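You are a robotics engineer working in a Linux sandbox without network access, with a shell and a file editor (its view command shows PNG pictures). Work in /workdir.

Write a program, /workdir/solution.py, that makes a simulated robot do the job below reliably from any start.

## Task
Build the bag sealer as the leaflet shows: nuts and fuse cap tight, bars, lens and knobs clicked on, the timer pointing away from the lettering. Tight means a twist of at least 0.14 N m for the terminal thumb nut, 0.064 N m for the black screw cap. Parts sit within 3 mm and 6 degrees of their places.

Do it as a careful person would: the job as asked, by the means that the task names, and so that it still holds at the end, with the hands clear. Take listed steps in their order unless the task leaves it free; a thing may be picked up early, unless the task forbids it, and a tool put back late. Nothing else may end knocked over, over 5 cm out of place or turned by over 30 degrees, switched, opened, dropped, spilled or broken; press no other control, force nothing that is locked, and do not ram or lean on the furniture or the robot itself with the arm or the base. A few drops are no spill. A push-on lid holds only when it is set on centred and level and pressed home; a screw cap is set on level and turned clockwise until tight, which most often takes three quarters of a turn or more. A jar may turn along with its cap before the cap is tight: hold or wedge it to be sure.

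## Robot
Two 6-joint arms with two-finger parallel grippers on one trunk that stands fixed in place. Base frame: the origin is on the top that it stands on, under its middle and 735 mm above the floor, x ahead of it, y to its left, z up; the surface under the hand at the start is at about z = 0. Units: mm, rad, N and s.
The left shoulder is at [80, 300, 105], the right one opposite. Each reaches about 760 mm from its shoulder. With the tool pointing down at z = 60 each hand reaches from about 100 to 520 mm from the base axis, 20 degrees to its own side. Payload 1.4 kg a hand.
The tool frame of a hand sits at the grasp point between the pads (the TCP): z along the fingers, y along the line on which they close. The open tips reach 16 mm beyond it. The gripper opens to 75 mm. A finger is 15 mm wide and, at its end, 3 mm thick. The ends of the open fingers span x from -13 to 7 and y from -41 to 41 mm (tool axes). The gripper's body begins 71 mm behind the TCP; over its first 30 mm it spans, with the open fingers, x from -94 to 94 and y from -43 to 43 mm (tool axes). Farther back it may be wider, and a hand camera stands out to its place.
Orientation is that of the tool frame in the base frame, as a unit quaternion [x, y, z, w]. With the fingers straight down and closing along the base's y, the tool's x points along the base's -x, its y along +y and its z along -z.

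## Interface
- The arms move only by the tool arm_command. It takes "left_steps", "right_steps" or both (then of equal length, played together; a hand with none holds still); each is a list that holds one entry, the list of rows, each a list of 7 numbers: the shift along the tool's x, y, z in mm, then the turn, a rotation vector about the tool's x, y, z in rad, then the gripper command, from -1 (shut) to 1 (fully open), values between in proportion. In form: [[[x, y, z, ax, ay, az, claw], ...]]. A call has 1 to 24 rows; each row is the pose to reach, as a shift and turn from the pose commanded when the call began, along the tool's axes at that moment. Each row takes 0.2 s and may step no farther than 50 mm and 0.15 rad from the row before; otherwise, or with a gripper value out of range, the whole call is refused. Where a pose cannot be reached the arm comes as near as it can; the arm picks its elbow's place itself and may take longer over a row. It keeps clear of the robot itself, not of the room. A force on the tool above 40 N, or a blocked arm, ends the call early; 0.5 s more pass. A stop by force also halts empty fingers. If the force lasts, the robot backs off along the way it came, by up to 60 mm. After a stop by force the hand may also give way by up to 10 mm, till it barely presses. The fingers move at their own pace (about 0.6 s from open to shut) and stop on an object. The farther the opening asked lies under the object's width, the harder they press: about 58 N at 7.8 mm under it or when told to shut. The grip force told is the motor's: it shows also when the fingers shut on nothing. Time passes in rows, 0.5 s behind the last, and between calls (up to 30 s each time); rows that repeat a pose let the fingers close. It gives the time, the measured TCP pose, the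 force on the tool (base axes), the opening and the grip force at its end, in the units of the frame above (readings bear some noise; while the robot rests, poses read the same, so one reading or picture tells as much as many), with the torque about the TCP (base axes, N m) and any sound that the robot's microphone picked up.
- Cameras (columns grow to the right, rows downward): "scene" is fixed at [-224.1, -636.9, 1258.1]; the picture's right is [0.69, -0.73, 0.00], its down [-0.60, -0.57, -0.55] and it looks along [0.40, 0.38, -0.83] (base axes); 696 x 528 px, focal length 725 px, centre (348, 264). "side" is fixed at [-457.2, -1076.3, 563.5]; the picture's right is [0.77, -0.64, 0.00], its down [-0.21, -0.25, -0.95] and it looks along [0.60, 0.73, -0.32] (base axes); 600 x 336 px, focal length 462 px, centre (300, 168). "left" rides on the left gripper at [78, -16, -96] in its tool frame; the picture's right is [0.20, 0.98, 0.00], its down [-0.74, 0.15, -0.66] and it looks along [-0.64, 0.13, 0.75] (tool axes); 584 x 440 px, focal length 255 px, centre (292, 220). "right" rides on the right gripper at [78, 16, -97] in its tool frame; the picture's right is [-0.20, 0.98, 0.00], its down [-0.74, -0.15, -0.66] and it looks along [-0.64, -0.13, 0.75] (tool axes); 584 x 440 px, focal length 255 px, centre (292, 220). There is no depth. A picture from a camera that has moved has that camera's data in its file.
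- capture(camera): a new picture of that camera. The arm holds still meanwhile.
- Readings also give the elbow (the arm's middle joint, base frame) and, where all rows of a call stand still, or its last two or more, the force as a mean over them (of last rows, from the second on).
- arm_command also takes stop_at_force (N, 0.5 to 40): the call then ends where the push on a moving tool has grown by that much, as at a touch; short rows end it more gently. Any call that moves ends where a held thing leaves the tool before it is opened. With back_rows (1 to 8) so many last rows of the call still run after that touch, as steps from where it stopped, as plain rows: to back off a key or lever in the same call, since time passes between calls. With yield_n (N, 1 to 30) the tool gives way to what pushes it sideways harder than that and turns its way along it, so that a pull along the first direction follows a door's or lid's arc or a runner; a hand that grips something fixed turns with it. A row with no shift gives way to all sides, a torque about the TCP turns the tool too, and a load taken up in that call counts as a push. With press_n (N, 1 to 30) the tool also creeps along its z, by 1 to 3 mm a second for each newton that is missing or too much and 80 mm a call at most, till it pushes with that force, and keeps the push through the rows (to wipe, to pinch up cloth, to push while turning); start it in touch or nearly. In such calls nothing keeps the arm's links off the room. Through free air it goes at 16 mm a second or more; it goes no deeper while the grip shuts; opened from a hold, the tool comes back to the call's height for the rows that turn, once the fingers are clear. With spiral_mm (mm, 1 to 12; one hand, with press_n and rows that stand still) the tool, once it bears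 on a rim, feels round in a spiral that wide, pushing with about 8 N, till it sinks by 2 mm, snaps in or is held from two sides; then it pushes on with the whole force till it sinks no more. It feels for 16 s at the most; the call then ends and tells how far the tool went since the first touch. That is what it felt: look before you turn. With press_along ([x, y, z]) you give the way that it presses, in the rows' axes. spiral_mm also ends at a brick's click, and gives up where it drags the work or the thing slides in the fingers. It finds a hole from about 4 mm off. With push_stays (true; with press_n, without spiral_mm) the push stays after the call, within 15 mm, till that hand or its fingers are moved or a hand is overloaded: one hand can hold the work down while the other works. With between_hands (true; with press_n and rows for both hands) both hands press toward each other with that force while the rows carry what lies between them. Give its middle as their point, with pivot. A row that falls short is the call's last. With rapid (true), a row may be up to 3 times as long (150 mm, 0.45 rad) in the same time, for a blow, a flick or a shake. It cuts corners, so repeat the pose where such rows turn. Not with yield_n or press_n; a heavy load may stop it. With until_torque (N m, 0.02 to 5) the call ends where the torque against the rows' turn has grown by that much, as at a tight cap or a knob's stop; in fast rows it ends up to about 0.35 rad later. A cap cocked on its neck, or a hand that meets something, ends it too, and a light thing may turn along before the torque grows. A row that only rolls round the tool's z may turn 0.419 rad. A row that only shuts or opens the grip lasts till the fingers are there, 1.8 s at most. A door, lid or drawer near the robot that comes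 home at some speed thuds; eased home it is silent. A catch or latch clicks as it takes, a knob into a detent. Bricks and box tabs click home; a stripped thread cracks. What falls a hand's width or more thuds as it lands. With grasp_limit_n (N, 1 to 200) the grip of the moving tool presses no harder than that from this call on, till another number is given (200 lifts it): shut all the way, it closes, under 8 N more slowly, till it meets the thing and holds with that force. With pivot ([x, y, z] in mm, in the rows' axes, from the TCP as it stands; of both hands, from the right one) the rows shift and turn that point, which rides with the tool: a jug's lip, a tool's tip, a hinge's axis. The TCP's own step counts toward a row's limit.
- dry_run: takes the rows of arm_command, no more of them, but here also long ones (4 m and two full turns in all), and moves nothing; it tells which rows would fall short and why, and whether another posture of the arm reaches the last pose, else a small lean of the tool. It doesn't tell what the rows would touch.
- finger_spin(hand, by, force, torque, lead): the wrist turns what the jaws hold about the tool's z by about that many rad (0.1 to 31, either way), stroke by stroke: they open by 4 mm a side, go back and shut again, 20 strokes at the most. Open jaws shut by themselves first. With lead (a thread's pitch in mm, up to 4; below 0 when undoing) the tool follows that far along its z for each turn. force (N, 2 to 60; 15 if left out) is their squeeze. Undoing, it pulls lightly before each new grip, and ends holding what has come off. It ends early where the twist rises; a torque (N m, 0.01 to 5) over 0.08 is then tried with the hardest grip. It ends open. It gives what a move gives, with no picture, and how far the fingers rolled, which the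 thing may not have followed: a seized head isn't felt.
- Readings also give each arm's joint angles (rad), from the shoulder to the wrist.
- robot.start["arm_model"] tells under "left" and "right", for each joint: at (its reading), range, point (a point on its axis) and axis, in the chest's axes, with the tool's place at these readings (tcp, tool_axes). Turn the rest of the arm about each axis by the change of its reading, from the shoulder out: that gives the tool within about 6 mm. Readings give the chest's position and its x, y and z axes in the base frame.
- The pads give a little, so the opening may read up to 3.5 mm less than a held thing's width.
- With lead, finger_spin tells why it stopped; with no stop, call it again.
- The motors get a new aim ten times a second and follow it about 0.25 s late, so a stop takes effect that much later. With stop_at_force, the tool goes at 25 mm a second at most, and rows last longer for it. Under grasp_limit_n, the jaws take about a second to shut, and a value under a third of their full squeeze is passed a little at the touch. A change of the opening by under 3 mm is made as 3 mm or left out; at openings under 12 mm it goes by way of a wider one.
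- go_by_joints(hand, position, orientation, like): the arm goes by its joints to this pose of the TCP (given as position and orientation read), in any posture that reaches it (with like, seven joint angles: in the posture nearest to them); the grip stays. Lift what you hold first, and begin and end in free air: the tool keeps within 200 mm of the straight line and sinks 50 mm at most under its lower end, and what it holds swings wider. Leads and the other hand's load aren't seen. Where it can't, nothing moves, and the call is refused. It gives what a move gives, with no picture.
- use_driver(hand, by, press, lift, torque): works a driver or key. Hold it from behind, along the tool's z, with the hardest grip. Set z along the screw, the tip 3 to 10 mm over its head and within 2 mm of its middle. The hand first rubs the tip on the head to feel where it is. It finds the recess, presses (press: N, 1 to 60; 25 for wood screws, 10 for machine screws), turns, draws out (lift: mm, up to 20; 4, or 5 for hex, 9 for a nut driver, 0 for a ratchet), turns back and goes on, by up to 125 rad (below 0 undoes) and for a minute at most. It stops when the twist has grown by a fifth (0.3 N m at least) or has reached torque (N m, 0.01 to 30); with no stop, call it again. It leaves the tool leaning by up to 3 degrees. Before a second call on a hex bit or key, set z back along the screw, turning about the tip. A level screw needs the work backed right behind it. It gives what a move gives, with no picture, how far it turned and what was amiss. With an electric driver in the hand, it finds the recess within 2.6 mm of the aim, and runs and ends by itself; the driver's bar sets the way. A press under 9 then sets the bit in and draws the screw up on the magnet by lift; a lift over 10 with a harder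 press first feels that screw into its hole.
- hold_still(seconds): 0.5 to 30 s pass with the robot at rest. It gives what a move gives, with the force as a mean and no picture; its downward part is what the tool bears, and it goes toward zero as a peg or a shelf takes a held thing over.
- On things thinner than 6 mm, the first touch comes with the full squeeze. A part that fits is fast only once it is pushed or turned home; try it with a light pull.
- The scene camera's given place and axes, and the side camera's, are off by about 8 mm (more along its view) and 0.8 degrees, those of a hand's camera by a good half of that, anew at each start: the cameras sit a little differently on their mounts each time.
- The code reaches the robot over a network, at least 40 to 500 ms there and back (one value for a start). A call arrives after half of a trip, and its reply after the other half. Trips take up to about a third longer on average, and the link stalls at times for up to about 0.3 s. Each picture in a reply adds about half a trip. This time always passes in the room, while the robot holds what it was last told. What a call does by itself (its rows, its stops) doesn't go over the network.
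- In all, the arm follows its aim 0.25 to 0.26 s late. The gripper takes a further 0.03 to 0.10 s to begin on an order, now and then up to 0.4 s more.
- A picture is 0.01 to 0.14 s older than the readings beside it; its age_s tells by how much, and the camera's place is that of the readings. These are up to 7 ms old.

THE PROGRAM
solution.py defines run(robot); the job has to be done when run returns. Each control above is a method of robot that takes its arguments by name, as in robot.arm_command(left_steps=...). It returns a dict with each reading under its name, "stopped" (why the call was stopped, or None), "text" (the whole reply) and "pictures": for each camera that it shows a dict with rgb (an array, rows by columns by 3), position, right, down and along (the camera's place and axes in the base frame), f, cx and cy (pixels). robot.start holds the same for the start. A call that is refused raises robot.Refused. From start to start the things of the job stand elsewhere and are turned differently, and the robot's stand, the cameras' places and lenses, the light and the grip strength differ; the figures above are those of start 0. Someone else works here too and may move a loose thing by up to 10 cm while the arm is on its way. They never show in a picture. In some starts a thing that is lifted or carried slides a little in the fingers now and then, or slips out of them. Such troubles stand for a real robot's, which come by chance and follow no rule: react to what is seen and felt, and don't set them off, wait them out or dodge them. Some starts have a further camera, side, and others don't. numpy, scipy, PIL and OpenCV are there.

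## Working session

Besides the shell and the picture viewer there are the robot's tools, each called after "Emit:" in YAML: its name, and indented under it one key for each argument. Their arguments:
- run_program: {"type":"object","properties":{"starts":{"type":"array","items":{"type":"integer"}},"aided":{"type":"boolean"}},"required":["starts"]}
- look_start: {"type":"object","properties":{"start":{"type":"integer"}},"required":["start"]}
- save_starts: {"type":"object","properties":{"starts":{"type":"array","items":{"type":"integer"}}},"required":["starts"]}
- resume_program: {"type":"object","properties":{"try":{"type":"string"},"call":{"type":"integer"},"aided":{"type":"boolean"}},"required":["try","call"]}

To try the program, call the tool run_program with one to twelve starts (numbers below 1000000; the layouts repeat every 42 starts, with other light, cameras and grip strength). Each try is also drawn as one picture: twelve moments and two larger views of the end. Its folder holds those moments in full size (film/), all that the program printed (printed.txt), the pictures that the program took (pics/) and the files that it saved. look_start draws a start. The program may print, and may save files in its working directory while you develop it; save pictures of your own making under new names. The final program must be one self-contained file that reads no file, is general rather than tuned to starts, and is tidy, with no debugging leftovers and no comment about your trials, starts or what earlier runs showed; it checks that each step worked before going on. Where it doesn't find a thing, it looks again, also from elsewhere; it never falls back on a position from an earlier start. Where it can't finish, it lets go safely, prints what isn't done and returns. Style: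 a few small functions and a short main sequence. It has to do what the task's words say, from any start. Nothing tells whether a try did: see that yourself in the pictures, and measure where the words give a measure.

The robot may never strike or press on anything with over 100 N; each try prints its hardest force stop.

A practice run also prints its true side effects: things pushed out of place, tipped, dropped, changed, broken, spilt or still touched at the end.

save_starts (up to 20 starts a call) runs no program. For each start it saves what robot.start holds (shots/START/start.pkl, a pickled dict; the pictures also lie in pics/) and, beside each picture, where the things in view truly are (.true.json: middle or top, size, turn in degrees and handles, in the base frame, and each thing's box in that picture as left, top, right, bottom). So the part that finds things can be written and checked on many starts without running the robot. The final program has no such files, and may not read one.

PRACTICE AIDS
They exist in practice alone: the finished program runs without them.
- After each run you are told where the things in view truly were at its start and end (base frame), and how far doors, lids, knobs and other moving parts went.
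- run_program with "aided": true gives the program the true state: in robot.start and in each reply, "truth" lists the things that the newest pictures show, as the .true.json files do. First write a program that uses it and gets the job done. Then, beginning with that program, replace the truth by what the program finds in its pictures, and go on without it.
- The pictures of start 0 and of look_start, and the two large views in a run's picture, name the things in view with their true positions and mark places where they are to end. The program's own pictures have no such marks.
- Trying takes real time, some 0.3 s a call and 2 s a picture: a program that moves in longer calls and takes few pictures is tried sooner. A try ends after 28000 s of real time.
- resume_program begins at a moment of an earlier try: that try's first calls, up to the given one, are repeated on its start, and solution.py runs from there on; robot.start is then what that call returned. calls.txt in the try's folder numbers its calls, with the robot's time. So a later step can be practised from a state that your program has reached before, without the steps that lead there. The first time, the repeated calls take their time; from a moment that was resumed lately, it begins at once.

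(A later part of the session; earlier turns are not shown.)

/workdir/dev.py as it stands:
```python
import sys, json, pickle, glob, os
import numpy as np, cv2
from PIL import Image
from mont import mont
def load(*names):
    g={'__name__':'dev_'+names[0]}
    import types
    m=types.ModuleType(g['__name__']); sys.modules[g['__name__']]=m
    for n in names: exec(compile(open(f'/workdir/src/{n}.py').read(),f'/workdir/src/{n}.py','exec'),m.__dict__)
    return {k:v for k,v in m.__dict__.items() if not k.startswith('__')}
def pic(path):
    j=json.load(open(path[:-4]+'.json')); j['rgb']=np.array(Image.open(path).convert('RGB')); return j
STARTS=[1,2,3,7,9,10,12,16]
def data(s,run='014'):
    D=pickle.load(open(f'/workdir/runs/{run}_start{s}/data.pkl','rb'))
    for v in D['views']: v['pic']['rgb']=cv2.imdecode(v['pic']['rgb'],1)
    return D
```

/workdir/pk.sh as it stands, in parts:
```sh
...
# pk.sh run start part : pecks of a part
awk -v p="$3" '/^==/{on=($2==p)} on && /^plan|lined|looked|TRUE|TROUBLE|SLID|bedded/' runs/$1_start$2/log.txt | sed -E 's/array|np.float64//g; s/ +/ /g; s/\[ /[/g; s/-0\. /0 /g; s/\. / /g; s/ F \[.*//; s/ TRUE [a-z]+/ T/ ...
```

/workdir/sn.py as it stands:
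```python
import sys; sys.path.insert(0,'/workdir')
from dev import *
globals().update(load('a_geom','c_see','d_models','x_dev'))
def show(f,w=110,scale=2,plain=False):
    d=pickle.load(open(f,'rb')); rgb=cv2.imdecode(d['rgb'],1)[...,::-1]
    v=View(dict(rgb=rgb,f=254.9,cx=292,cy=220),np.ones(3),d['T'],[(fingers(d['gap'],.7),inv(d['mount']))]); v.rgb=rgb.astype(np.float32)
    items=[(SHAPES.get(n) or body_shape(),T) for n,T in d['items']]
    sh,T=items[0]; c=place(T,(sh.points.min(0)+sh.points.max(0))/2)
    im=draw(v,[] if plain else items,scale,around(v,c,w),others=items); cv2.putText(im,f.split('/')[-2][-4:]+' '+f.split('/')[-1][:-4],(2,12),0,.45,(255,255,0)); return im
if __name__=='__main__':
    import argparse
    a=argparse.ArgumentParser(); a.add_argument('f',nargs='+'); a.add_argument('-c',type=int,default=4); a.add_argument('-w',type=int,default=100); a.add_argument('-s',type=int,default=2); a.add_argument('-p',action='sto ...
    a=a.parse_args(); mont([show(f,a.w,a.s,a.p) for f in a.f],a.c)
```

```bash
cd /workdir && grep -H "TROUBLE.*\(left the tool\|not well in\|stopped\)" runs/02[58]_start*/log.txt | cut -c1-170; grep -H "heard: " runs/02[58]_start*/log.txt | grep -v snap | cut -c1-120 | sort | uniq -c; grep -H "SLID" runs/028_start*/log.txt | cut -c6-90 | awk '{print}' | head -40
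```

```text
runs/025_start0/log.txt:TROUBLE the right arm was stopped: stopped in row 21 (right hand): the held thing left the tool; the commanded pose is now the measured one
runs/025_start0/log.txt:TROUBLE the right arm was stopped: stopped in row 21 (right hand): the held thing left the tool; the commanded pose is now the measured one
runs/025_start0/log.txt:TROUBLE the right arm was stopped: stopped in row 20 (right hand): the held thing left the tool; the commanded pose is now the measured one
runs/025_start0/log.txt:TROUBLE the right arm was stopped: stopped in row 17 (right hand): the held thing left the tool; the commanded pose is now the measured one
runs/025_start0/log.txt:TROUBLE the right arm was stopped: stopped in row 20 (right hand): the held thing left the tool; the commanded pose is now the measured one
runs/025_start0/log.txt:TROUBLE the right arm was stopped: stopped in row 20 (right hand): the held thing left the tool; the commanded pose is now the measured one
runs/025_start0/log.txt:TROUBLE the right arm was stopped: stopped in row 20 (right hand): the held thing left the tool; the commanded pose is now the measured one
runs/025_start0/log.txt:TROUBLE the right arm was stopped: stopped in row 21 (right hand): the held thing left the tool; the commanded pose is now the measured one
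runs/025_start0/log.txt:TROUBLE the right arm was stopped: stopped in row 20 (right hand): the held thing left the tool; the commanded pose is now the measured one
runs/025_start0/log.txt:TROUBLE the right arm was stopped: stopped in row 24 (right hand): the held thing left the tool; the commanded pose is now the measured one
runs/025_start10/log.txt:TROUBLE the left arm was stopped: stopped in row 23 (left hand): the held thing left the tool; the commanded pose is now the measured one
runs/025_start10/log.txt:TROUBLE the left arm was stopped: stopped in row 19 (left hand): the held thing left the tool; the commanded pose is now the measured one
runs/025_start10/log.txt:TROUBLE the left arm was stopped: stopped in row 24 (left hand): the held thing left the tool; the commanded pose is now the measured one
runs/025_start10/log.txt:TROUBLE the left arm was stopped: stopped in row 19 (left hand): the held thing left the tool; the commanded pose is now the measured one
runs/025_start10/log.txt:TROUBLE the left arm was stopped: stopped in row 24 (left hand): the held thing left the tool; the commanded pose is now the measured one
runs/025_start10/log.txt:TROUBLE the left arm was stopped: stopped in row 24 (left hand): the held thing left the tool; the commanded pose is now the measured one
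runs/025_start10/log.txt:TROUBLE the left arm was stopped: stopped in row 24 (left hand): the held thing left the tool; the commanded pose is now the measured one
runs/025_start10/log.txt:TROUBLE the left arm was stopped: stopped in row 24 (left hand): the held thing left the tool; the commanded pose is now the measured one
runs/025_start4/log.txt:TROUBLE the left arm was stopped: stopped in row 24 (left hand): the held thing left the tool; the commanded pose is now the measured one
runs/025_start4/log.txt:TROUBLE the left arm was stopped: stopped in row 22 (left hand): the held thing left the tool; the commanded pose is now the measured one
runs/025_start4/log.txt:TROUBLE the left arm was stopped: stopped in row 22 (left hand): the held thing left the tool; the commanded pose is now the measured one
runs/025_start4/log.txt:TROUBLE the left arm was stopped: stopped in row 24 (left hand): the held thing left the tool; the commanded pose is now the measured one
runs/025_start4/log.txt:TROUBLE the left arm was stopped: stopped in row 22 (left hand): the held thing left the tool; the commanded pose is now the measured one
runs/025_start4/log.txt:TROUBLE the left arm was stopped: stopped in row 22 (left hand): the held thing left the tool; the commanded pose is now the measured one
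runs/025_start4/log.txt:TROUBLE the left arm was stopped: stopped in row 24 (left hand): the held thing left the tool; the commanded pose is now the measured one
runs/025_start4/log.txt:TROUBLE the left arm was stopped: stopped in row 24 (left hand): the held thing left the tool; the commanded pose is now the measured one
runs/025_start4/log.txt:TROUBLE the left arm was stopped: stopped in row 24 (left hand): the held thing left the tool; the commanded pose is now the measured one
runs/025_start4/log.txt:TROUBLE the left arm was stopped: stopped in row 24 (left hand): the held thing left the tool; the commanded pose is now the measured one
runs/025_start5/log.txt:TROUBLE the right arm was stopped: out of reach
runs/025_start5/log.txt:TROUBLE the right arm was stopped: out of reach
runs/025_start5/log.txt:TROUBLE the right arm was stopped: out of reach
runs/025_start5/log.txt:TROUBLE the right arm was stopped: out of reach
runs/025_start5/log.txt:TROUBLE the right arm was stopped: out of reach
runs/025_start5/log.txt:TROUBLE the right arm was stopped: out of reach
runs/025_start5/log.txt:TROUBLE the right arm was stopped: out of reach
runs/025_start5/log.txt:TROUBLE the right arm was stopped: out of reach
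runs/025_start5/log.txt:TROUBLE the right arm was stopped: out of reach
runs/025_start5/log.txt:TROUBLE the right arm was stopped: out of reach
runs/025_start5/log.txt:TROUBLE the right arm was stopped: out of reach
runs/025_start5/log.txt:TROUBLE the right arm was stopped: out of reach
runs/025_start7/log.txt:TROUBLE the left arm was stopped: out of reach
runs/025_start9/log.txt:TROUBLE the right arm was stopped: stopped in row 15 (right hand): the held thing left the tool; the commanded pose is now the measured one
runs/025_start9/log.txt:TROUBLE the right arm was stopped: stopped in row 15 (right hand): the held thing left the tool; the commanded pose is now the measured one
runs/025_start9/log.txt:TROUBLE the right arm was stopped: stopped in row 15 (right hand): the held thing left the tool; the commanded pose is now the measured one
runs/025_start9/log.txt:TROUBLE the right arm was stopped: stopped in row 15 (right hand): the held thing left the tool; the commanded pose is now the measured one
runs/025_start9/log.txt:TROUBLE the right arm was stopped: stopped in row 16 (right hand): the held thing left the tool; the commanded pose is now the measured one
runs/025_start9/log.txt:TROUBLE the right arm was stopped: stopped in row 16 (right hand): the held thing left the tool; the commanded pose is now the measured one
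runs/025_start9/log.txt:TROUBLE the right arm was stopped: stopped in row 20 (right hand): the held thing left the tool; the commanded pose is now the measured one
runs/025_start9/log.txt:TROUBLE the right arm was stopped: stopped in row 16 (right hand): the held thing left the tool; the commanded pose is now the measured one
runs/025_start9/log.txt:TROUBLE the right arm was stopped: stopped in row 4 (right hand): the held thing left the tool; the commanded pose is now the measured one
runs/028_start12/log.txt:TROUBLE the left arm was stopped: stopped in row 5 (left hand): the held thing left the tool; the commanded pose is now the measured one
runs/028_start13/log.txt:TROUBLE the left arm was stopped: stopped in row 4 (left hand): the force on the tool passed its limit at 43 N (the readings are from after the s
runs/028_start16/log.txt:TROUBLE the left arm was stopped: out of reach
runs/028_start20/log.txt:TROUBLE the left arm was stopped: stopped in row 5 (left hand): the held thing left the tool; the commanded pose is now the measured one
      1 runs/025_start3/log.txt:      >> heard: thud ['heard']
      1 runs/025_start4/log.txt:      >> heard: pop ['heard']
028_start12/log.txt:    SLID 0.53 [ 0.1 -0.   4.8  0.2  7.4 -0. ]
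028_start13/log.txt:    SLID 0.39 [-0.9  0.7  2.4 -2.6 -1.9  0.4]
028_start13/log.txt:    SLID 0.44 [-0.5  0.8  0.9 -2.6 -1.7  0.7]
028_start13/log.txt:    SLID 0.27 [ -1.2   0.5   1.7  -4.  -11.2  -0.6]
028_start13/log.txt:    SLID 0.43 [ 1.2  0.8 -0.5 -2.2 -3.6  1.7]
028_start13/log.txt:    SLID 0.28 [-0.9  0.   7.2 -0.1  3.  -0. ]
028_start13/log.txt:    SLID 0.38 [ -9.4   0.1   4.7  -0.2 -12.1  -0.2]
028_start13/log.txt:    SLID 0.42 [-13.1  -0.1   7.7   0.2  -8.2   0.1]
028_start13/log.txt:    SLID 0.47 [-8.5  0.1  8.7  0.1 -5.  -0.1]
028_start13/log.txt:    SLID 0.40 [-7.3  0.6  9.9 -1.   3.  -0.3]
028_start13/log.txt:    SLID 0.42 [-5.9  0.1 11.6 -0.1 -3.9 -0.2]
028_start13/log.txt:    SLID 0.42 [-0.2 -0.  -2.3 -0.1  2.8  0.1]
028_start13/log.txt:    SLID 0.57 [-0.4  0.1  3.6 -0.1 15.5 -0. ]
028_start13/log.txt:    SLID 0.46 [ 0.5  0.   0.4  0.1 14.4  0. ]
028_start13/log.txt:    SLID 0.34 [-1.5 -0.   1.6 -0.1 -6.   0.1]
028_start14/log.txt:    SLID 0.60 [-3.4  0.2  2.7 -1.2  0.1 -0.2]
028_start14/log.txt:    SLID 0.60 [-3.2  0.2  3.  -1.   0.6 -0.3]
028_start15/log.txt:    SLID 0.60 [ 3.1  0.1 -3.8  1.3  0.1  0.2]
028_start15/log.txt:    SLID 0.51 [-5.  -0.1  9.6  0.1  4.3  0.3]
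028_start17/log.txt:    SLID 0.34 [ 0.9 -0.  -1.4 -0.1 -6.4 -0. ]
028_start19/log.txt:    SLID 0.28 [ 2.1 -0.   2.7  0.1 -9.9  0. ]
028_start20/log.txt:    SLID 0.54 [-0.9  0.7 -7.7  1.3 -2.7 -0.9]
028_start22/log.txt:    SLID 0.23 [ 2.7  0.4 -3.5  1.2  2.6  0.6]
028_start22/log.txt:    SLID 0.55 [-0.3  0.1 -0.3 -0.2 -1.9 -1.8]
```

```bash
cd /workdir && awk '/== bar/,/== timer/' runs/028_start13/log.txt | grep -E "^==|^plan|see h0|gap .* width|SLID|looked|TRUE|TROUBLE|inspect|heard|RES (spring|fuse)" | cut -c1-150 | head -75; python3 sn.py $(ls runs/028_start13/s*_m_bar.pkl | sed -n '1p;4p;12p') $(ls runs/028_start13/s*_m_fuse.pkl | sed -n '1p;3p;6p;30p') $(ls runs/028_start13/s*_r_fuse.pkl | tail -1) -w 75 -s 2 -c 4
```

```text
== bar t 1029.5 cpu 108
plan bar right take 0.6 on 1.9 direct 2.5 spots 0 contact [ 0  0 25] tilt -7.5 inset 11
    see h0 [61.  45.1 55.7] [-3.   3.9 -1.  -0.4 -1.2 -0.1] miss [-0.5  0.6  0.4 -0.1 -0.7 -0.2]
  gap 8.8 width 9.4 58.8
    SLID 0.39 [-0.9  0.7  2.4 -2.6 -1.9  0.4]
    SLID 0.44 [-0.5  0.8  0.9 -2.6 -1.7  0.7]
  looked [-0.5 -0.3  4.2] tilt 0.9 yaw -0.5 F [ 1.8 -0.5  0.2] gap 8.8
  TRUE bar (array([ 0.8, -0.4,  4.7]), 4, np.float64(0.0))
      >> heard: snap ['heard']
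  TRUE bar (array([-0.2, -0.6,  0.7]), 0, np.float64(0.0))
== bar t 1095.9 cpu 112
plan bar right take 0.6 on 1.9 direct 2.5 spots 0 contact [ 0  0 25] tilt -7.5 inset 11
    see h0 [60.5 55.6 58.3] [-2.9  4.9 -1.5 -0.1 -1.2 -0.2] miss [-0.  -0.2  0.1  0.4 -0.7 -0.1]
  gap 8.8 width 9.4 58.5
    SLID 0.27 [ -1.2   0.5   1.7  -4.  -11.2  -0.6]
  looked [4.7 2.4 7.5] tilt 0.9 yaw -0.5 F [ 2.7 -0.6  3.4] gap 8.8
  TRUE bar (array([-2.1, -3.9,  8.7]), 11, np.float64(-3.0))
TROUBLE the bar does not go in
RES spring [127.4 221.7  20. ] [ 6.4 -0.3 -1. ] tilt 0/0 True
RES fuse [ 296.1 -247.1   22. ] [10.1  0.9  0. ] tilt 0/0 True
plan bar right take 2.8 on 3.9 direct 6.7 spots 0 contact [ 0  0 25] tilt -22.5 inset 13
    see h0 [45.6 51.  60. ] [ 0.7  3.1 -2.4  0.4 -0.3 -0.1] miss [-0.   0.1  0.5 -0.5  0.5  0.3]
  gap 8.6 width 9.4 59.6
    SLID 0.43 [ 1.2  0.8 -0.5 -2.2 -3.6  1.7]
  looked [1.3 0.6 5.8] tilt 0.6 yaw 0.2 F [1.1 0.1 0.9] gap 8.6
  TRUE bar (array([ 0.5, -1.4,  7.7]), 5, np.float64(-1.0))
      >> heard: snap ['heard']
  TRUE bar (array([ 0.3, -0.5,  0.7]), 0, np.float64(0.0))
== spring t 1445.4 cpu 146
plan spring right take 2.7 on 1.1 direct 3.8 spots 0 contact [ 0  0 31] tilt -30.0 inset 7
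    see h0 [41.5 49.2 44.4] [ 3.5 -3.2 -2.6 -0.1 -0.4  0. ] miss [ 3.5  4.4 16.8 -0.3  0.2 -0.5]
TROUBLE the fingers did not get round the spring
RES spring [128.  222.8  20. ] [ 7.   0.8 -1. ] tilt 0/0 True
RES fuse [ 296.6 -246.3   22. ] [10.6  1.7 -0. ] tilt 0/0 True
plan spring left take 3.4 on 1.0 direct 4.4 spots 0 contact [ 0  0 31] tilt 22.5 inset 7
plan spring left take 4.4 on 1.7 direct 6.1 spots 0 contact [ 0  0 31] tilt 30.0 inset 11
    see h0 [64.6 65.4 66.9] [-2.9  1.  -0.1  0.4  0.3 -0. ] miss [-0.6 -0.6  0.2  0.  -0.   0.1]
  gap 17.0 width 17 16.3
  looked [ 2.8 -0.   6.6] tilt 0.8  F [ 0.4 -0.5  7. ] gap 17.2
  TRUE spring (array([-1.9,  0.5,  7.5]), 3, np.float64(-154.0))
  looked [-4.   0.6 17.4] tilt 3.9  F [1.5 0.3 2.6] gap 17.0
  TRUE spring (array([ 1.4, -0.9, 18.5]), 2, np.float64(-152.0))
  looked [-0.2 -0.2  3.9] tilt 0.5  F [-0.4  0.1  4.9] gap 17.0
  TRUE spring (array([ 0.2, -0.1,  4.5]), 2, np.float64(-152.0))
  looked [-0.3 -0.3  5.2] tilt 0.6  F [-0.4 -1.7  6. ] gap 17.0
  TRUE spring (array([-0.8, -0.3,  6.5]), 1, np.float64(-152.0))
  looked [ 0.1 -0.1  3.4] tilt 0.5  F [-0.3 -1.1  7.6] gap 17.0
  TRUE spring (array([-0.8, -0.3,  4.5]), 2, np.float64(-152.0))
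  looked [ 0.3 -0.1  3.4] tilt 0.2  F [ 0.6 -1.5  5.9] gap 17.0
  TRUE spring (array([-0.8, -0.3,  4.5]), 2, np.float64(-151.0))
  looked [ 0.2 -0.2  3.4] tilt 0.2  F [ 0.5 -1.1  5.3] gap 17.0
  TRUE spring (array([-0.8, -0.3,  4.5]), 1, np.float64(-152.0))
  looked [ 0.3 -0.2  2.3] tilt 0.9  F [ 0.6 -2.4  6.1] gap 17.0
  TRUE spring (array([-0.9,  0.7,  3.5]), 2, np.float64(-151.0))
  TRUE spring (array([-0.8, -0.3,  0.5]), 0, np.float64(-151.0))
  inspect 0.50 0.52 [ 0.1  0.8  0.1  0.1  0.6 -0. ] [ 0.2  0.9  3.4  1.1 -0.3 -0.1]
  TRUE spring (array([-0.8, -0.3,  0.5]), 0, np.float64(-151.0))
== fuse t 1990.0 cpu 179
plan fuse right take 0.3 on 1.0 direct 1.3 spots 0 contact [ 0  0 27] tilt 7.5 inset 7
plan fuse right take 0.7 on 0.9 direct 1.6 spots 0 contact [ 0  0 27] tilt -15.0 inset 11
    see h0 [36.7 32.7 36.7] [ 0.3  0.7  1.1 -0.  -0.1  0. ] miss [-0.4  0.  -2.2 -0.2 -0.1  0.2]
  gap 5.6 width 6 10.5
  looked [-0.5  0.1 20.7] tilt 1.6  F [-2.3 -0.2  1.7] gap 5.6
  TRUE fuse (array([ 5.2, -1.6, 20. ]), 4, np.float64(32.0))
  looked [ 2.1  0.  20.9] tilt 1.5  F [-3.8  1.4  1.1] gap 5.6
  TRUE fuse (array([ 3.2, -2. , 20. ]), 5, np.float64(57.0))
  looked [ 1.9  0.1 21. ] tilt 1.7  F [-0.9  0.4  0.8] gap 5.6
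  TRUE fuse (array([ 3.2, -2. , 20. ]), 4, np.float64(56.0))
  looked [ 3.4 -0.6 19.9] tilt 2.0  F [0.9 0.3 3. ] gap 5.6
  TRUE fuse (array([ 3., -1., 20.]), 5, np.float64(54.0))
  looked [ 4.6 -0.4 19.3] tilt 2.5  F [1.9 0.1 3.6] gap 5.6
  TRUE fuse (array([ 4.2, -1.8, 20. ]), 13, np.float64(47.0))
    SLID 0.28 [-0.9  0.   7.2 -0.1  3.  -0. ]
  looked [ 0.1 -1.  -4.8] tilt 2.7  F [-1.1  0.8 -0.9] gap 5.6
  TRUE fuse (array([10.5, -2.7,  2. ]), 17, np.float64(47.0))
```

View /workdir/tmp/m.png

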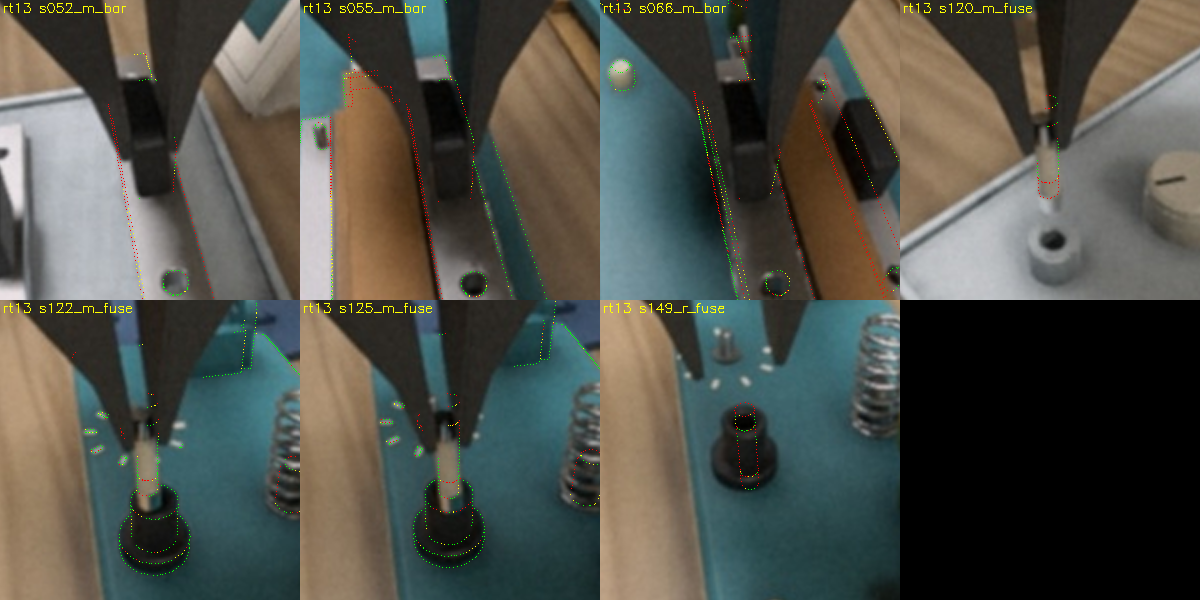

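```bash
cd /workdir && cat pk.sh; for s in 11 14 15 17 18 19 21; do echo "#$s"; awk '/== lever/,/== knob/' runs/028_start$s/log.txt | grep -E "^plan pin|SLID|lined|bedded|looked|TRUE|TROUBLE|push|stopped" | sed 's/np.float64//; s/array//; s/ gap.*//; s/take.*contact//' | cut -c1-110 | awk '/bedded/{b=$0;next} /TRUE lever/{t=$0;next} /plan pin/&&b{print b,t;b=""} /lined/&&!p{next} /looked/&&!p{next} /plan pin/{p=1} {print}' | head -22; done
```

```text
#!/bin/bash
# pk.sh run start part : pecks of a part
awk -v p="$3" '/^==/{on=($2==p)} on && /^plan|lined|looked|TRUE|TROUBLE|SLID|bedded/' runs/$1_start$2/log.txt | sed -E 's/array|np.float64//g; s/ +/ /g; s/\[ /[/g; s/-0\. /0 /g; s/\. / /g; s/ F \[.*//; s/ TRUE [a-z]+/ T/; s/[()]//g; s/ take.*contact//' | awk '/lined|^plan|TROUBLE/{printf "\n"} {printf "%s |",$0} END{print ""}' | cut -c1-${4:-200}
#11
  bedded [0.2 0.  2.2] tilt 0.8 yaw -0.4 F [ 1.  -3.6  2.7]   TRUE lever (([-1. , -0.5,  0.2]), 9, (0.0))
plan pin left  [ 0  0 11] tilt 75.0 inset 13
  lined [-1.   1.2 51.3] tilt 1.4  F [ 0.3 -0.9 -0.5]
  looked [-0.5  0.2 -0.1] tilt 3.5  F [-1.5 -1.   1.7]
  TRUE pin (([-0.1, -1. ,  0. ]), 16, (-1.0))
  push 10 [-0.5 -0.2 -2.3] tilt 2.9  F [-0.1 -1.   6.9]
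  TRUE pin (([-0.1, -1. ,  0. ]), 17, (1.0))
  TRUE pin (([-0.1, -1. ,  0. ]), 17, (1.0))
plan pin left  [ 0  0 11] tilt 60.0 inset 11
TROUBLE the body is not where it was
      >> stopped in row 1 (left hand): the force on the tool passed its limit at 40 N (the readings are from a
#14
  bedded [ 1.1 -0.1  0.4] tilt 0.5 yaw -0.2 F [-0.7 -3.2  3.1]   TRUE lever (([ 0.4, -1.2,  1.2]), 10, (0.0))
plan pin right  [ 0  0 11] tilt -82.5 inset 13
plan pin right  [ 0  0 11] tilt -90.0 inset 13
  TRUE pin (([198.6, -99.1, -83. ]), 22, (-67.0))
plan pin left  [ 0  0 11] tilt 67.5 inset 13
  lined [-1.4 -4.  50. ] tilt 1.4  F [ 1.5 -0.6 -0.3]
  looked [ 0.9 -0.  11.2] tilt 0.4  F [ 2.5 -2.4  1.6]
  TRUE pin (([ -0.3, -12.5,   0. ]), 23, (1.0))
  lined [-0.3 -4.2 49.6] tilt 1.3  F [-0.1 -0.1 -0.2]
  looked [-0.1 -0.3  2.1] tilt 0.9  F [ 1.4 -0.4  2.7]
  TRUE pin (([-0.1, -3.5,  0. ]), 23, (2.0))
  push 10 [-0.2 -3.4  0.1] tilt 1.5  F [-0.1 -2.1 10.4]
  TRUE pin (([ 0.1, -2.5,  0. ]), 15, (1.0))
  TRUE pin (([ 0.1, -2.5,  0. ]), 15, (1.0))
#15
  bedded [0.2 0.6 1.6] tilt 0.4 yaw -0.2 F [-2.  -2.2  2. ]   TRUE lever (([0.5, 0.3, 1.2]), 9, (0.0))
plan pin right  [ 0  0 11] tilt 67.5 inset 13
  lined [-0.3  2.5 50.3] tilt 0.8  F [ 1.1  2.3 -0.1]
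  looked [ 1.5  0.1 27.1] tilt 0.9  F [-2.2 -4.8  2.9]
  TRUE pin (([  0.5, -26.3,   0. ]), 2, (0.0))
  lined [-0.6  1.1 48.3] tilt 1.3  F [ 2.   3.1 -1.1]
  looked [ 1.5  0.3 23.3] tilt 1.0  F [2.1 0.6 0.9]
  TRUE pin (([ -0. , -22.2,   0. ]), 2, (0.0))
  lined [-0.3  2.9 49.7] tilt 0.6  F [-0.3 -1.6  0.5]
  looked [-0.1  0.4  0. ] tilt 2.2  F [1.1 0.5 0.8]
  TRUE pin (([ 0.6, -0.2,  0. ]), 2, (0.0))
  push 10 [-0.6  0.4 -2. ] tilt 1.9  F [3.9 4.4 6.9]
  TRUE pin (([ 0.6, -0.2,  0. ]), 2, (-1.0))
  TRUE pin (([ 0.6, -0.2,  0. ]), 2, (-1.0))
#17
  bedded [0.5 0.5 1.2] tilt 0.4 yaw -0.4 F [-3.  -4.5  1.5]   TRUE lever (([-1.8,  0. ,  0.2]), 9, (0.0))
plan pin right  [ 0  0 11] tilt -90.0 inset 11
plan pin right  [ 0  0 11] tilt -90.0 inset 11
plan pin right  [ 0  0 11] tilt -90.0 inset 11
  TRUE pin (([525. ,  15.6, -77. ]), 12, (-91.0))
plan pin right  [ 0  0 11] tilt -75.0 inset 11
  lined [ 0.8 -1.6 49.6] tilt 0.4  F [-0.   0.8 -0.6]
  looked [-0.3 -0.2 35.5] tilt 0.6  F [-0.2 -3.1  1.5]
  TRUE pin (([ -1. , -35.4,   1. ]), 1, (1.0))
  lined [ 0.9 -2.2 50.9] tilt 0.2  F [ 0.4 -0.5  0.4]
  looked [ 0.9 -0.3  1.8] tilt 0.4  F [-0.2  3.5  1.4]
  TRUE pin (([-1. , -2.4,  0. ]), 1, (0.0))
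  push 10 [ 0.5  1.  -2.8] tilt 0.9  F [-1.6 -4.3  7.6]
  TRUE pin (([ 0. , -1.4,  0. ]), 5, (0.0))
  TRUE pin (([ 0. , -1.4,  0. ]), 5, (0.0))
#18
  bedded [0.7 0.5 0.7] tilt 0.9 yaw -0.1 F [-1.2 -4.9  1.5]   TRUE lever (([-1.4,  0.2,  0.2]), 9, (1.0))
plan pin right  [ 0  0 11] tilt -90.0 inset 11
  lined [-1.6 -2.7 48.4] tilt 0.5  F [ 0.6 -2.7  0.1]
  looked [-1.5 -0.2 34.9] tilt 2.3  F [-0.3  3.5  1.8]
  TRUE pin (([ -0.2, -35.9,   1. ]), 48, (0.0))
  lined [ 0.7 -0.9 50.1] tilt 0.6  F [ 0.8 -3.   0.5]
  looked [ 2.3  1.  45.3] tilt 1.0  F [ 0.5 -0.7  2.1]
  TRUE pin (([ -1.2, -47.3,  -4. ]), 48, (0.0))
  lined [ 1.3 -0.5 48.1] tilt 1.0  F [ 0.8 -3.6 -0.1]
  looked [ 2.7  2.  45.4] tilt 1.1  F [ 1.  -6.4  0.1]
  TRUE pin (([ -0.2, -47.1,  -5. ]), 48, (0.0))
  lined [ 0.5 -1.4 51.2] tilt 0.4  F [-1.4  1.2 -0.2]
  looked [ 3.8  1.  45.5] tilt 1.4  F [-0.8 -1.4  1.1]
  TRUE pin (([ -2.2, -47.5,  -5. ]), 48, (0.0))
  lined [ 0.2 -1.3 50.5] tilt 0.5  F [ 1.  -5.5 -0.9]
  looked [-1.9 -0.1 22.6] tilt 2.9  F [-1.   3.8  1. ]
  TRUE pin (([ -0.3, -23.8,   1. ]), 49, (-1.0))
  lined [ 0.8 -1.3 52.2] tilt 0.7  F [-0.6 -0.1  0.3]
  looked [ 1.7  2.6 45.3] tilt 0.8  F [-1.2  0.2  1.6]
  TRUE pin (([  0.8, -46.9,  -4. ]), 48, (0.0))
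  lined [ 0.9 -0.6 49. ] tilt 0.6  F [ 1.1 -3.7 -1. ]
  looked [-1.3  0.4 14.4] tilt 2.1  F [-0.8 -0.7  1.4]
#19
  bedded [ 0.2 -0.1  1.8] tilt 0.7 yaw -0.0 F [-0.3 -4.1  1.4]   TRUE lever (([-0.8, -1. ,  0.2]), 9, (0.0))
plan pin right  [ 0  0 11] tilt -75.0 inset 11
  lined [ 1.2 -1.  49. ] tilt 1.2  F [ 1.1 10.   2. ]
  looked [-0.2 -0.1  0.3] tilt 2.6  F [0.5 5.4 1.3]
  TRUE pin (([-1. , -1.4,  0. ]), 79, (7.0))
  push 10 [-0.8  1.1 -4.1] tilt 3.1  F [1.5 2.3 8.2]
  TRUE pin (([-0. , -1.4,  0. ]), 72, (-6.0))
  TRUE pin (([-0. , -1.4,  0. ]), 72, (-6.0))
#21
  bedded [0.6 0.4 2. ] tilt 1.5 yaw -0.1 F [-3.2 -4.4  3.7]   TRUE lever (([-0.7,  0.6,  0.2]), 9, (1.0))
plan pin right  [ 0  0 11] tilt 97.5 inset 11
  TRUE pin (([439.6, -32.2, -77. ]), 2, (-43.0))
plan pin left  [ 0  0 11] tilt 60.0 inset 11
  lined [-1.1 -2.5 50.1] tilt 1.8  F [-2.2  2.2  0.3]
  looked [-0.7  0.6  0.4] tilt 1.5  F [-0.  -2.1  2. ]
  TRUE pin (([ 0.2, -1.6,  0. ]), 1, (-1.0))
  push 10 [-0.3  0.4 -1.3] tilt 1.8  F [-0.8  0.6  9.1]
  TRUE pin (([ 0.2, -1.6,  0. ]), 3, (0.0))
  TRUE pin (([ 0.2, -1.6,  0. ]), 3, (0.0))
```

```bash
cd /workdir && for s in 22; do awk '/== lever/,/== knob/' runs/028_start$s/log.txt | grep -E "^plan|SLID|lined|bedded|looked|TRUE|TROUBLE|push|stopped|slid|wiggled|entered" | sed 's/np.float64//; s/array//; s/ gap.*//; s/take.*contact//' | cut -c1-100 | head -64; done; ./pk.sh 028 22 pin 150 | tail -n +20 | head -22
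```

```text
plan lever left  [60.   0.   3.5] tilt 15.0 inset 11
  TRUE lever (([ 184.4,  124.9, -100.8]), 0, (15.0))
plan lever right  [60.   0.   3.5] tilt 0.0 inset 7
  lined [ 0.  -0.1 29.7] tilt 2.1 yaw 0.6 F [-1.8 -0.4 -0.9]
  entered [-1.   0.1 20.1] tilt 1.0 yaw 0.3 F [-2.   0.8 -1.2]
  slid [-3.2 -0.5 11.6] tilt 1.0 yaw -0.3 F [ 0.9 -0.5 -1.4]
  looked [-3.1  0.7 13.8] tilt 2.7 yaw -0.7 F [ 0.9 -0.5 -1.4]
  TRUE lever (([-7.1, -1.4,  8.2]), 8, (0.0))
  bedded [ 0.9 -1.   2.8] tilt 0.6 yaw 0.7 F [-2.8  1.7  4.8]
  TRUE lever (([-2.2, -0.3, -0.8]), 7, (0.0))
  bedded [0.3 0.2 3.8] tilt 1.2 yaw -0.5 F [-5.1  1.9  5. ]
  TRUE lever (([-2.7, -2.5, -0.8]), 7, (-1.0))
    SLID 0.55 [-0.3  0.1 -0.3 -0.2 -1.9 -1.8]
  bedded [ 1.3 -1.3 -0.9] tilt 3.3 yaw 1.4 F [-4.   2.1  3.2]
  TRUE lever (([-3. , -1.5, -0.8]), 7, (0.0))
  TRUE lever (([-3. , -1.5, -0.8]), 7, (0.0))
  TRUE lever (([-3. , -1.5, -0.8]), 7, (0.0))
plan pin right  [ 0  0 11] tilt 90.0 inset 11
TROUBLE the fingers did not get round the pin
plan pin right  [ 0  0 11] tilt 75.0 inset 11
  TRUE pin (([-133.9, -119.2,  -77. ]), 51, (-107.0))
plan pin right  [ 0  0 11] tilt -90.0 inset 11
plan pin right  [ 0  0 11] tilt -75.0 inset 11
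plan pin right  [ 0  0 11] tilt -105.0 inset 13
plan pin right  [ 0  0 11] tilt -90.0 inset 13
plan pin right  [ 0  0 11] tilt -90.0 inset 13
  lined [-0.2 -6.2 51.3] tilt 1.7  F [-0.2 -0.8 -0.7]
  entered [ 0.1  3.5 44. ] tilt 1.2  F [-0.7 -0.9 -0.3]
  slid [-0.3  0.7 39.4] tilt 1.0  F [-0.3  0.9  1.2]
  slid [-0.8  0.5 38.7] tilt 1.2  F [ 0.2 -0.6  1. ]
  wiggled [-1.3  0.9 37.3] tilt 1.0  F [-0.6  1.7  5. ]
  slid [-0.7  0.8 38.8] tilt 1.5  F [-1.  -1.4  1.9]
  wiggled [-0.7  0.8 37.4] tilt 1.1  F [ 0.4 -1.4  1.7]
  slid [-0.3  0.4 38.6] tilt 1.5  F [-0.6 -0.5  2. ]
  looked [ 0.4  0.2 39.3] tilt 1.6  F [-0.6 -0.5  2. ]
  TRUE pin (([  0.7, -39.8,  -0. ]), 66, (-4.0))
  lined [-0.2 -6.4 51.2] tilt 1.5  F [ 0.2 -0.3 -0.3]
  entered [-0.   3.3 43.3] tilt 1.3  F [-1.1 -1.2  1.7]
  slid [-1.   0.4 39.4] tilt 0.7  F [-0.3  0.4  1.1]
  slid [-1.   0.7 38.2] tilt 0.7  F [-1.5  1.1  2.3]
  wiggled [-1.2  0.3 36.6] tilt 0.4  F [-1.2  1.8  5. ]
  slid [-1.6  0.7 38.2] tilt 1.7  F [-2.1 -0.3  1.8]
  wiggled [-2.   0.6 36.6] tilt 1.3  F [-1.6  2.3  4.8]
  slid [-1.5  0.4 38. ] tilt 1.6  F [-1.7 -1.6  1.1]
  looked [ 0.3  0.1 39.2] tilt 1.7  F [-1.7 -1.6  1.1]
  TRUE pin (([  0.7, -39.8,  -0. ]), 66, (-4.0))
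  lined [-0.2 -6.3 50.9] tilt 1.5  F [-0.8  0.3  0.4]
  entered [-0.5  2.9 43.7] tilt 1.2  F [-1.6 -0.1  3.6]
  slid [ 0.4  0.8 38.1] tilt 0.5  F [-0.8 -0.6  1.1]
  slid [-0.6  0.5 38.4] tilt 1.1  F [-1.8  0.2  3.3]
  wiggled [-0.8  0.5 36.6] tilt 0.8  F [-0.9  1.7  4.7]
  slid [-0.1  0.4 38.3] tilt 1.3  F [-0.9 -0.2  1.2]
  wiggled [-0.4  0.7 36.6] tilt 1.1  F [-0.2 -0.1  4. ]
  slid [ 0.   0.4 38.4] tilt 1.5  F [-1.1  1.4  1.8]
  looked [ 0.8 -0.  39.3] tilt 1.0  F [-1.1  1.4  1.8]
  TRUE pin (([  0.7, -39.8,  -0. ]), 66, (-3.0))
  lined [-0.  -6.8 51.7] tilt 1.9  F [-0.5  0.1  0.3]
  entered [-0.1  3.2 43.9] tilt 0.9  F [-2.6 -0.8  3. ]
  slid [-1.8  1.7 44.3] tilt 1.8  F [-1.7  0.2  0.6]
  wiggled [-2.9  1.  37.4] tilt 0.6  F [-0.   1.8  2.4]
  slid [-2.5  0.9 38.8] tilt 1.5  F [-3.6  0.5  3.3]
  wiggled [-2.8  1.1 36.9] tilt 1.0  F [-1.   0.4  5.4]
  slid [-2.2  1.1 38.6] tilt 1.6  F [-1.4 -1.8  1.7]
  looked [ 0.2  0.  39.1] tilt 2.0  F [-1.4 -1.8  1.7]
 lined [-3.4 4.2 51.4] tilt 1.4 | looked [1.1 -0.7 38.9] tilt 1.6 | T [-0.3, -40.1, 0 ], 21, -1.0 |
 lined [-3.2 3.3 50.5] tilt 0.8 | looked [1.7 -0.1 38.9] tilt 1.4 | T [0.7, -39.8, 0 ], 22, -1.0 |
 lined [-3 3.7 50.4] tilt 1.3 | looked [1.3 -0.6 38.9] tilt 1.6 | T [-0.3, -40.1, 0 ], 22, -1.0 |
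 lined [-1.6 3.1 50.6] tilt 0.6 | looked [2.3 -0.5 39 ] tilt 1.0 | T [0.7, -39.8, 0 ], 22, -1.0 |
 lined [-2.5 2.6 49.9] tilt 1.1 | looked [1.4 -0.4 38.9] tilt 1.5 | T [0.7, -39.8, 0 ], 22, -1.0 |
 lined [2.9 1.1 50.2] tilt 0.7 | looked [1.7 0.3 39 ] tilt 1.8 | T [0.7, -39.8, 0 ], 22, -1.0 |
 lined [2.1 1.5 49.8] tilt 1.6 | looked [1.7 -0.5 39 ] tilt 1.4 | T [0.5, -38.9, 0 ], 23, -1.0 |
 lined [-2.4 2.6 49.2] tilt 1.1 | looked [-0.6 -0.1 38.7] tilt 2.6 | T [0.5, -38.9, 1 ], 24, -3.0 |
TROUBLE the pin does not go in |
plan pin right [0 0 11] tilt -60.0 inset 11 |
 lined [-0.9 1.9 49.3] tilt 1.6 | looked [2.9 -1.1 38.5] tilt 1.4 | T [0.5, -38.9, 0 ], 6, 1.0 |
 lined [-0.3 2 49.7] tilt 0.2 | looked [3.5 -0.7 38.5] tilt 1.7 | T [0.7, -39.8, -1 ], 6, 1.0 |
 lined [-1 1.8 50 ] tilt 1.4 | looked [2.9 -0.9 38.5] tilt 1.8 | T [0.5, -38.9, 0 ], 6, 1.0 |
 lined [-0.4 1.9 49.1] tilt 1.0 | looked [3.3 -1.4 38.4] tilt 1.7 | T [0.5, -38.9, -1 ], 6, 1.0 |
 lined [-0.9 2.3 51.6] tilt 0.7 | looked [2.2 -1 38.4] tilt 2.5 | T [0.5, -38.9, 0 ], 6, 0.0 |
 lined [-0.7 1.5 48.8] tilt 0.2 | looked [2.7 -0.7 38.5] tilt 2.4 | T [0.5, -38.9, 0 ], 7, 1.0 |
 lined [-0.6 1.7 48.5] tilt 0.4 | looked [2.1 -1.1 38.4] tilt 2.2 | T [0.5, -38.9, 0 ], 7, 0.0 |
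 lined [-1.1 2.4 50.2] tilt 1.3 | looked [2.1 -0.9 38.5] tilt 2.0 | T [0.5, -38.9, 0 ], 8, 1.0 |
TROUBLE the pin does not go in |
plan pin right [0 0 11] tilt -97.5 inset 11 |
 lined [-0.4 -5.1 50 ] tilt 1.7 | looked [-0.8 0.2 38.6] tilt 1.3 | T [0.5, -38.9, 1 ], 49, -2.0 |
 lined [-0.8 -6.3 51.3] tilt 2.2 | looked [-0.2 0 38.9] tilt 0.8 | T [0.5, -38.9, 0 ], 49, -2.0 |
```

```bash
cd /workdir && awk '/== pin/,/== knob/' runs/028_start11/log.txt | grep -vE "settled|still|down |way |calibr|^tray|^body|leaflet|bore|slid|miss \[.*t [0-9]" | cut -c1-200 | tail -n +8 | head -40; python3 sn.py $(ls runs/028_start{11,14,15,17,18,19,21}/s*_r_pin.pkl) $(ls runs/028_start13/s*_r_pin.pkl | head -5) -w 70 -s 2 -c 4
```

```text
    locate 0.57 0.58 [0.6 0.2 1.3 0.6 0.2 0.4]
    measure 0.61 [-0.2  0.  -0.  -0.2 -1.1 -0.2]
    locate 0.59 0.59 [-1.4  0.3  0.4 -0.5 -0.1 -0.7]
    measure 0.58 [-0.3  0.1  0.1 -0.5 -0.3 -0.8]
    locate 0.59 0.59 [ 0.4 -1.7 -0.3  0.   0.1  0.4]
    measure 0.61 [-0.4  0.2  0.2 -0.4 -0.1 -0.6]
    locate 0.60 0.60 [-0.3  1.2  0.4 -0.1  0.  -0.5]
    measure 0.59 [-0.4  0.2  0.2 -0.3 -0.9 -0.7]
    locate 0.60 0.60 [ 0.2 -0.4 -0.3  0.   0.1  0.2]
    measure 0.62 [-0.2  0.1 -0.  -0.3 -0.6 -0.5]
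    locate 0.61 [ 0.1  0.4 -0.1  0.  -0.1 -0. ]
    measure 0.59 [-0.3  0.1  0.  -0.1 -0.9 -0.1]
  lined [-1.   1.2 51.3] tilt 1.4  F [ 0.3 -0.9 -0.5] gap 16.5
  entered [-0.1 -0.6 43.3] tilt 0.4  F [-0.4 -0.2  1.3] gap 16.5
  wiggled [ 0.2 -0.1 34. ] tilt 0.5  F [-2.6  1.4  3.4] gap 16.5
  wiggled [-0.2  0.7  5.7] tilt 0.2  F [-1.7 -0.5  1.6] gap 16.5
    locate 0.47 0.46 [-0.6 -0.4 -0.   0.2 -0.2  0.3]
    measure 0.66 [ 0.6 -0.  -0.4 -0.   2.4  0. ]
  looked [-0.5  0.2 -0.1] tilt 3.5  F [-1.5 -1.   1.7] gap 16.5
  TRUE pin (array([-0.1, -1. ,  0. ]), 16, np.float64(-1.0))
  push 10 [-0.5 -0.2 -2.3] tilt 2.9  F [-0.1 -1.   6.9] gap 16.5
  relaxed [-0.4 -0.5 -0.2] tilt 3.4  F [-1.6  0.3  0.5] gap 16.5
  TRUE pin (array([-0.1, -1. ,  0. ]), 17, np.float64(1.0))
    locate 0.46 0.46 [ 0.4  0.2  0.1  0.  -0.4 -0.1]
  inspect 0.59 0.74 [-0.3  0.1  0.8 -0.1 -0.7  0. ] [ 2.2 -0.2  2.6 -0.  -4.8  0. ]
  TRUE pin (array([-0.1, -1. ,  0. ]), 17, np.float64(1.0))
plan pin left take 2.3 on 2.4 direct 4.8 spots 0 contact [ 0  0 11] tilt 60.0 inset 11
    see h40 [72.4] [ 2.2  0.7  2.4  0.9  1.  -0. ] miss [22.5  0.6 30.1 -0.6  0.8 -1. ]
    see h14 [71.8 70. ] [1.6 0.7 2.1 1.1 2.  0. ] miss [ 8.   0.4 14.2 -0.2  0.8 -0.5]
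    see h0 [70.9 69.5 63.3] [ 0.6  1.4  1.8  1.3  2.  -0. ] miss [ 0.5  1.1  1.1 -0.2  0.  -0.5]
  gap 16.5 width 17.4 51.9
    measure 0.49 [-1.2 -0.3  0.6 -0.1 -0.9 -0.1]
TROUBLE the body is not where it was
    measure 0.51 [-0.2 -0.4  0.9  0.4 -5.1  0.2]
      >> stopped in row 1 (left hand): the force on the tool passed its limit at 40 N (the readings are from after the stop); the commanded pose is now the measured one ['stops so far']
    pin 0.69 24 0.69 [289.6 263.1  91.4] 92
RES pin [289.3 262.8  92.5] [0.3 6.8 0.5] tilt 93/19 False
RES knob [ 451.5 -258.    23. ] [11.5  7.  -0. ] tilt 0/0 True
== knob t 2654.0 cpu 357
```

View /workdir/tmp/m.png

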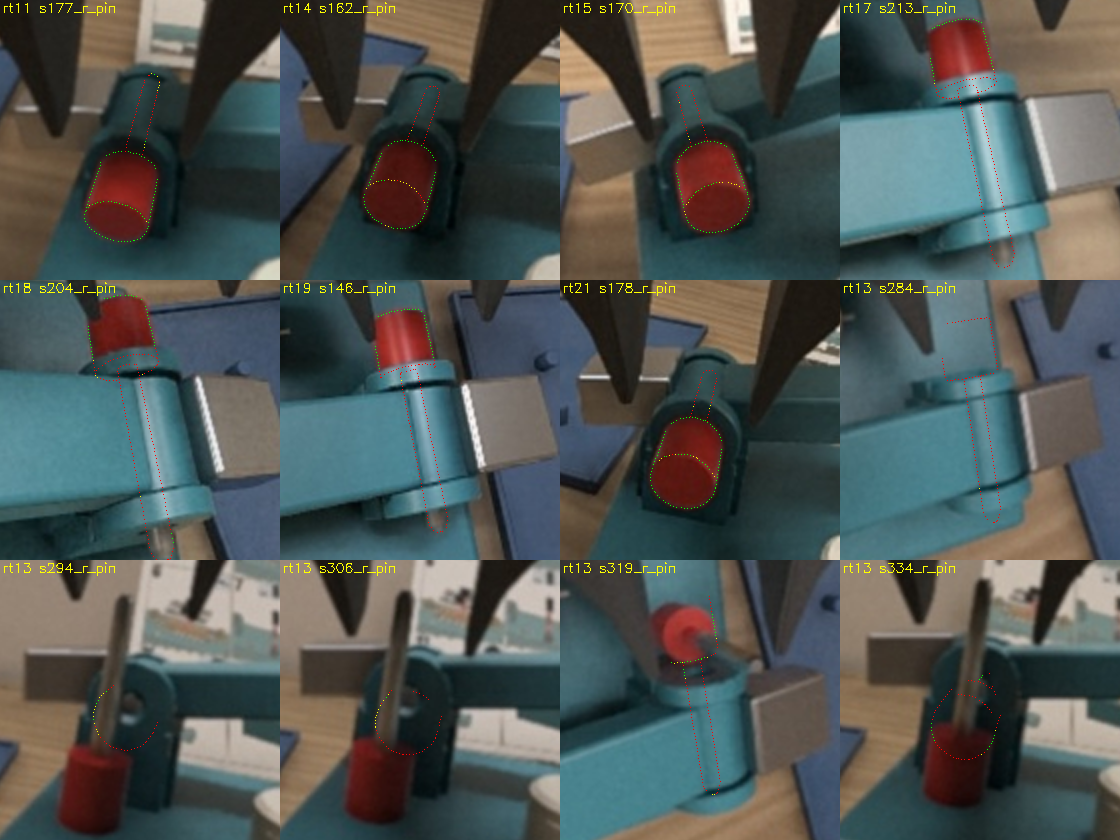

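```bash
cd /workdir && awk '/== pin/,/^end/' runs/028_start13/log.txt | grep -E "^plan|SLID|lined|looked|TRUE|TROUBLE|push|stopped|slid|wiggled|entered|gap .* width|inspect|RES pin" | sed 's/np.float64//; s/array//; s/ gap [0-9.]*$//; s/take.*contact//' | cut -c1-100 | head -62; ls runs/028_start13/ | grep pin | sed -n '8,26p' | tr '\n' ' '
```

```text
plan pin right  [ 0  0 11] tilt -90.0 inset 11
plan pin right  [ 0  0 11] tilt -75.0 inset 11
plan pin right  [ 0  0 11] tilt 67.5 inset 13
  gap 0.0 width 17.4 44.0
TROUBLE the fingers did not shut on the pin alone
RES pin [ 334.7 -414.2   14.8] [11.7 -4.2 -0.2] tilt 90/75 True
plan pin right  [ 0  0 11] tilt -60.0 inset 11
  gap 16.4 width 17.4 59.3
  lined [ 0.4 -0.7 51.2] tilt 1.0  F [-0.4 -0.6 -0. ]
  entered [ 0.2 -0.1 44.7] tilt 0.6  F [-0.6 -0.5  1.9]
  slid [ 3.1 -1.1 39.6] tilt 0.4  F [ 0.8 -3.   0.7]
  slid [ 3.5 -0.7 37. ] tilt 0.3  F [ 1.2 -3.5 -0.2]
  slid [ 3.3 -1.3 33.8] tilt 0.2  F [ 0.6 -5.4  2.6]
  slid [ 3.4 -1.1 29.3] tilt 0.6  F [-0.5 -3.7  0.2]
  slid [ 3.5 -0.8 27.5] tilt 0.5  F [ 0.9  3.9 -1. ]
  wiggled [ 1.7 -2.1 20.4] tilt 0.4  F [ 0.9 -0.1  0.9]
  slid [ 2.3 -1.2 19.7] tilt 0.3  F [-0.   0.   1.4]
  wiggled [ 1.7 -1.4 18.2] tilt 0.2  F [ 0.1 -1.6  2.5]
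  slid [ 2.  -0.7 18.5] tilt 0.5  F [0.7 0.3 2. ]
  looked [ 2.1 -0.9 19.8] tilt 2.3  F [0.7 0.3 2. ]
  TRUE pin (([  1. , -19.5,   1. ]), 103, (-164.0))
  lined [ 0.2 -1.2 52.3] tilt 0.2  F [ 0.9 -0.4  0. ]
  entered [ 0.1 -0.2 45.3] tilt 0.5  F [-0.   1.3  1. ]
  slid [ 2.6 -1.1 41.6] tilt 0.2  F [-0.1 -2.3 -0. ]
  slid [ 2.5 -0.9 37.3] tilt 0.3  F [ 0.  -7.   1.6]
  slid [ 2.1 -1.  33.3] tilt 0.2  F [ 1.4 -2.2 -0.2]
  slid [ 2.4 -0.8 30.6] tilt 0.5  F [ 0.9  0.7 -1. ]
  slid [ 2.4 -1.2 26.9] tilt 0.6  F [ 1.  -1.   1.3]
  slid [ 2.2 -1.  21.8] tilt 0.3  F [-0.4 -4.7  1. ]
  slid [ 2.4 -1.2 16.5] tilt 0.2  F [ 0.9 -0.5  0. ]
  slid [ 2.6 -1.3 12. ] tilt 0.3  F [ 1.4 -3.4  0.5]
  slid [ 2.3 -1.2  8. ] tilt 0.2  F [ 0.6 -2.7  1. ]
  slid [ 2.3 -1.2  8.1] tilt 0.2  F [ 0.3 -4.2  2.1]
  wiggled [ 2.3 -1.8  6.3] tilt 0.1  F [2.  2.2 2.2]
  slid [ 2.7 -1.4  6.7] tilt 0.6  F [-1.3 -6.2  2.3]
  wiggled [ 2.3 -1.9  2.4] tilt 0.5  F [2.  4.2 0.4]
  slid [ 2.5 -1.4  2.6] tilt 0.5  F [ 1.5 -3.   1.3]
  looked [ 0.9 -2.   3. ] tilt 1.2  F [ 1.5 -3.   1.3]
  TRUE pin (([ 0.2, -3.4,  0. ]), 103, (-172.0))
    SLID 0.42 [-5.9  0.1 11.6 -0.1 -3.9 -0.2]
  lined [ 0.6 -0.4 49.2] tilt 0.9  F [ 0.4  1.4 -0.3]
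  entered [ 0.2  0.9 42.7] tilt 1.0  F [-0.6 -1.3  0.1]
  slid [ 0.   1.4 33.1] tilt 0.7  F [ 0.5 -2.1  0.8]
  slid [-0.8  0.9 28.2] tilt 0.2  F [ 0.5 -0.9  0.5]
  slid [-0.3 -0.1 21.1] tilt 0.4  F [ 0.1 -0.6 -0.6]
  slid [-0.9  0.1 14.9] tilt 0.3  F [-1.1 -5.   0.3]
  slid [-1.1 -0.2 10.2] tilt 0.4  F [ 0.   4.5 -0.4]
  slid [-1.2 -0.4  3.9] tilt 0.5  F [ 0.8 -1.4 -0.3]
  slid [-1.5  0.  -1.7] tilt 0.6  F [ 0.2 -3.9  0.9]
    SLID 0.42 [-0.2 -0.  -2.3 -0.1  2.8  0.1]
  looked [-2.9 -1.   1.4] tilt 2.8  F [ 0.2 -3.9  0.9]
  TRUE pin (([ 5.8, -0.4, 16. ]), 104, (173.0))
  push 10 [-2.8 -1.8 -1.2] tilt 3.0  F [-0.1  1.8  8. ]
  TRUE pin (([  9.3, -95.2, -83. ]), 156, (-172.0))
  inspect 0.03 0.06 [-0.2 -0.  -0.4  0.1 -0.4 -0. ] [-2.1 -2.   4.2  0.2  2.2 -0.8]
  TRUE pin (([  9.3, -95.2, -83. ]), 156, (-172.0))
TROUBLE the pin is not where it was let go
RES pin [193.2 172.4   8.8] [10.2 -0.6 -0.2] tilt 90/156 True
plan pin left  [ 0  0 11] tilt 52.5 inset 13
  gap 16.4 width 17.4 59.2
    SLID 0.57 [-0.4  0.1  3.6 -0.1 15.5 -0. ]
  lined [-5.2 -6.4 50.4] tilt 2.4  F [-0.7  0.7 -2.2]
s271_m_pin.pkl s272_m_pin.pkl s273_m_pin.pkl s274_m_pin.pkl s275_m_pin.pkl s276_m_pin.pkl s277_m_pin.pkl s278_m_pin.pkl s279_m_pin.pkl s280_m_pin.pkl s281_m_pin.pkl s282_m_pin.pkl s283_m_pin.pkl s284_r_pin.pkl s285_p_pin.pkl s286_p_pin.pkl s287_p_pin.pkl s288_m_pin.pkl s289_m_pin.pkl 
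```

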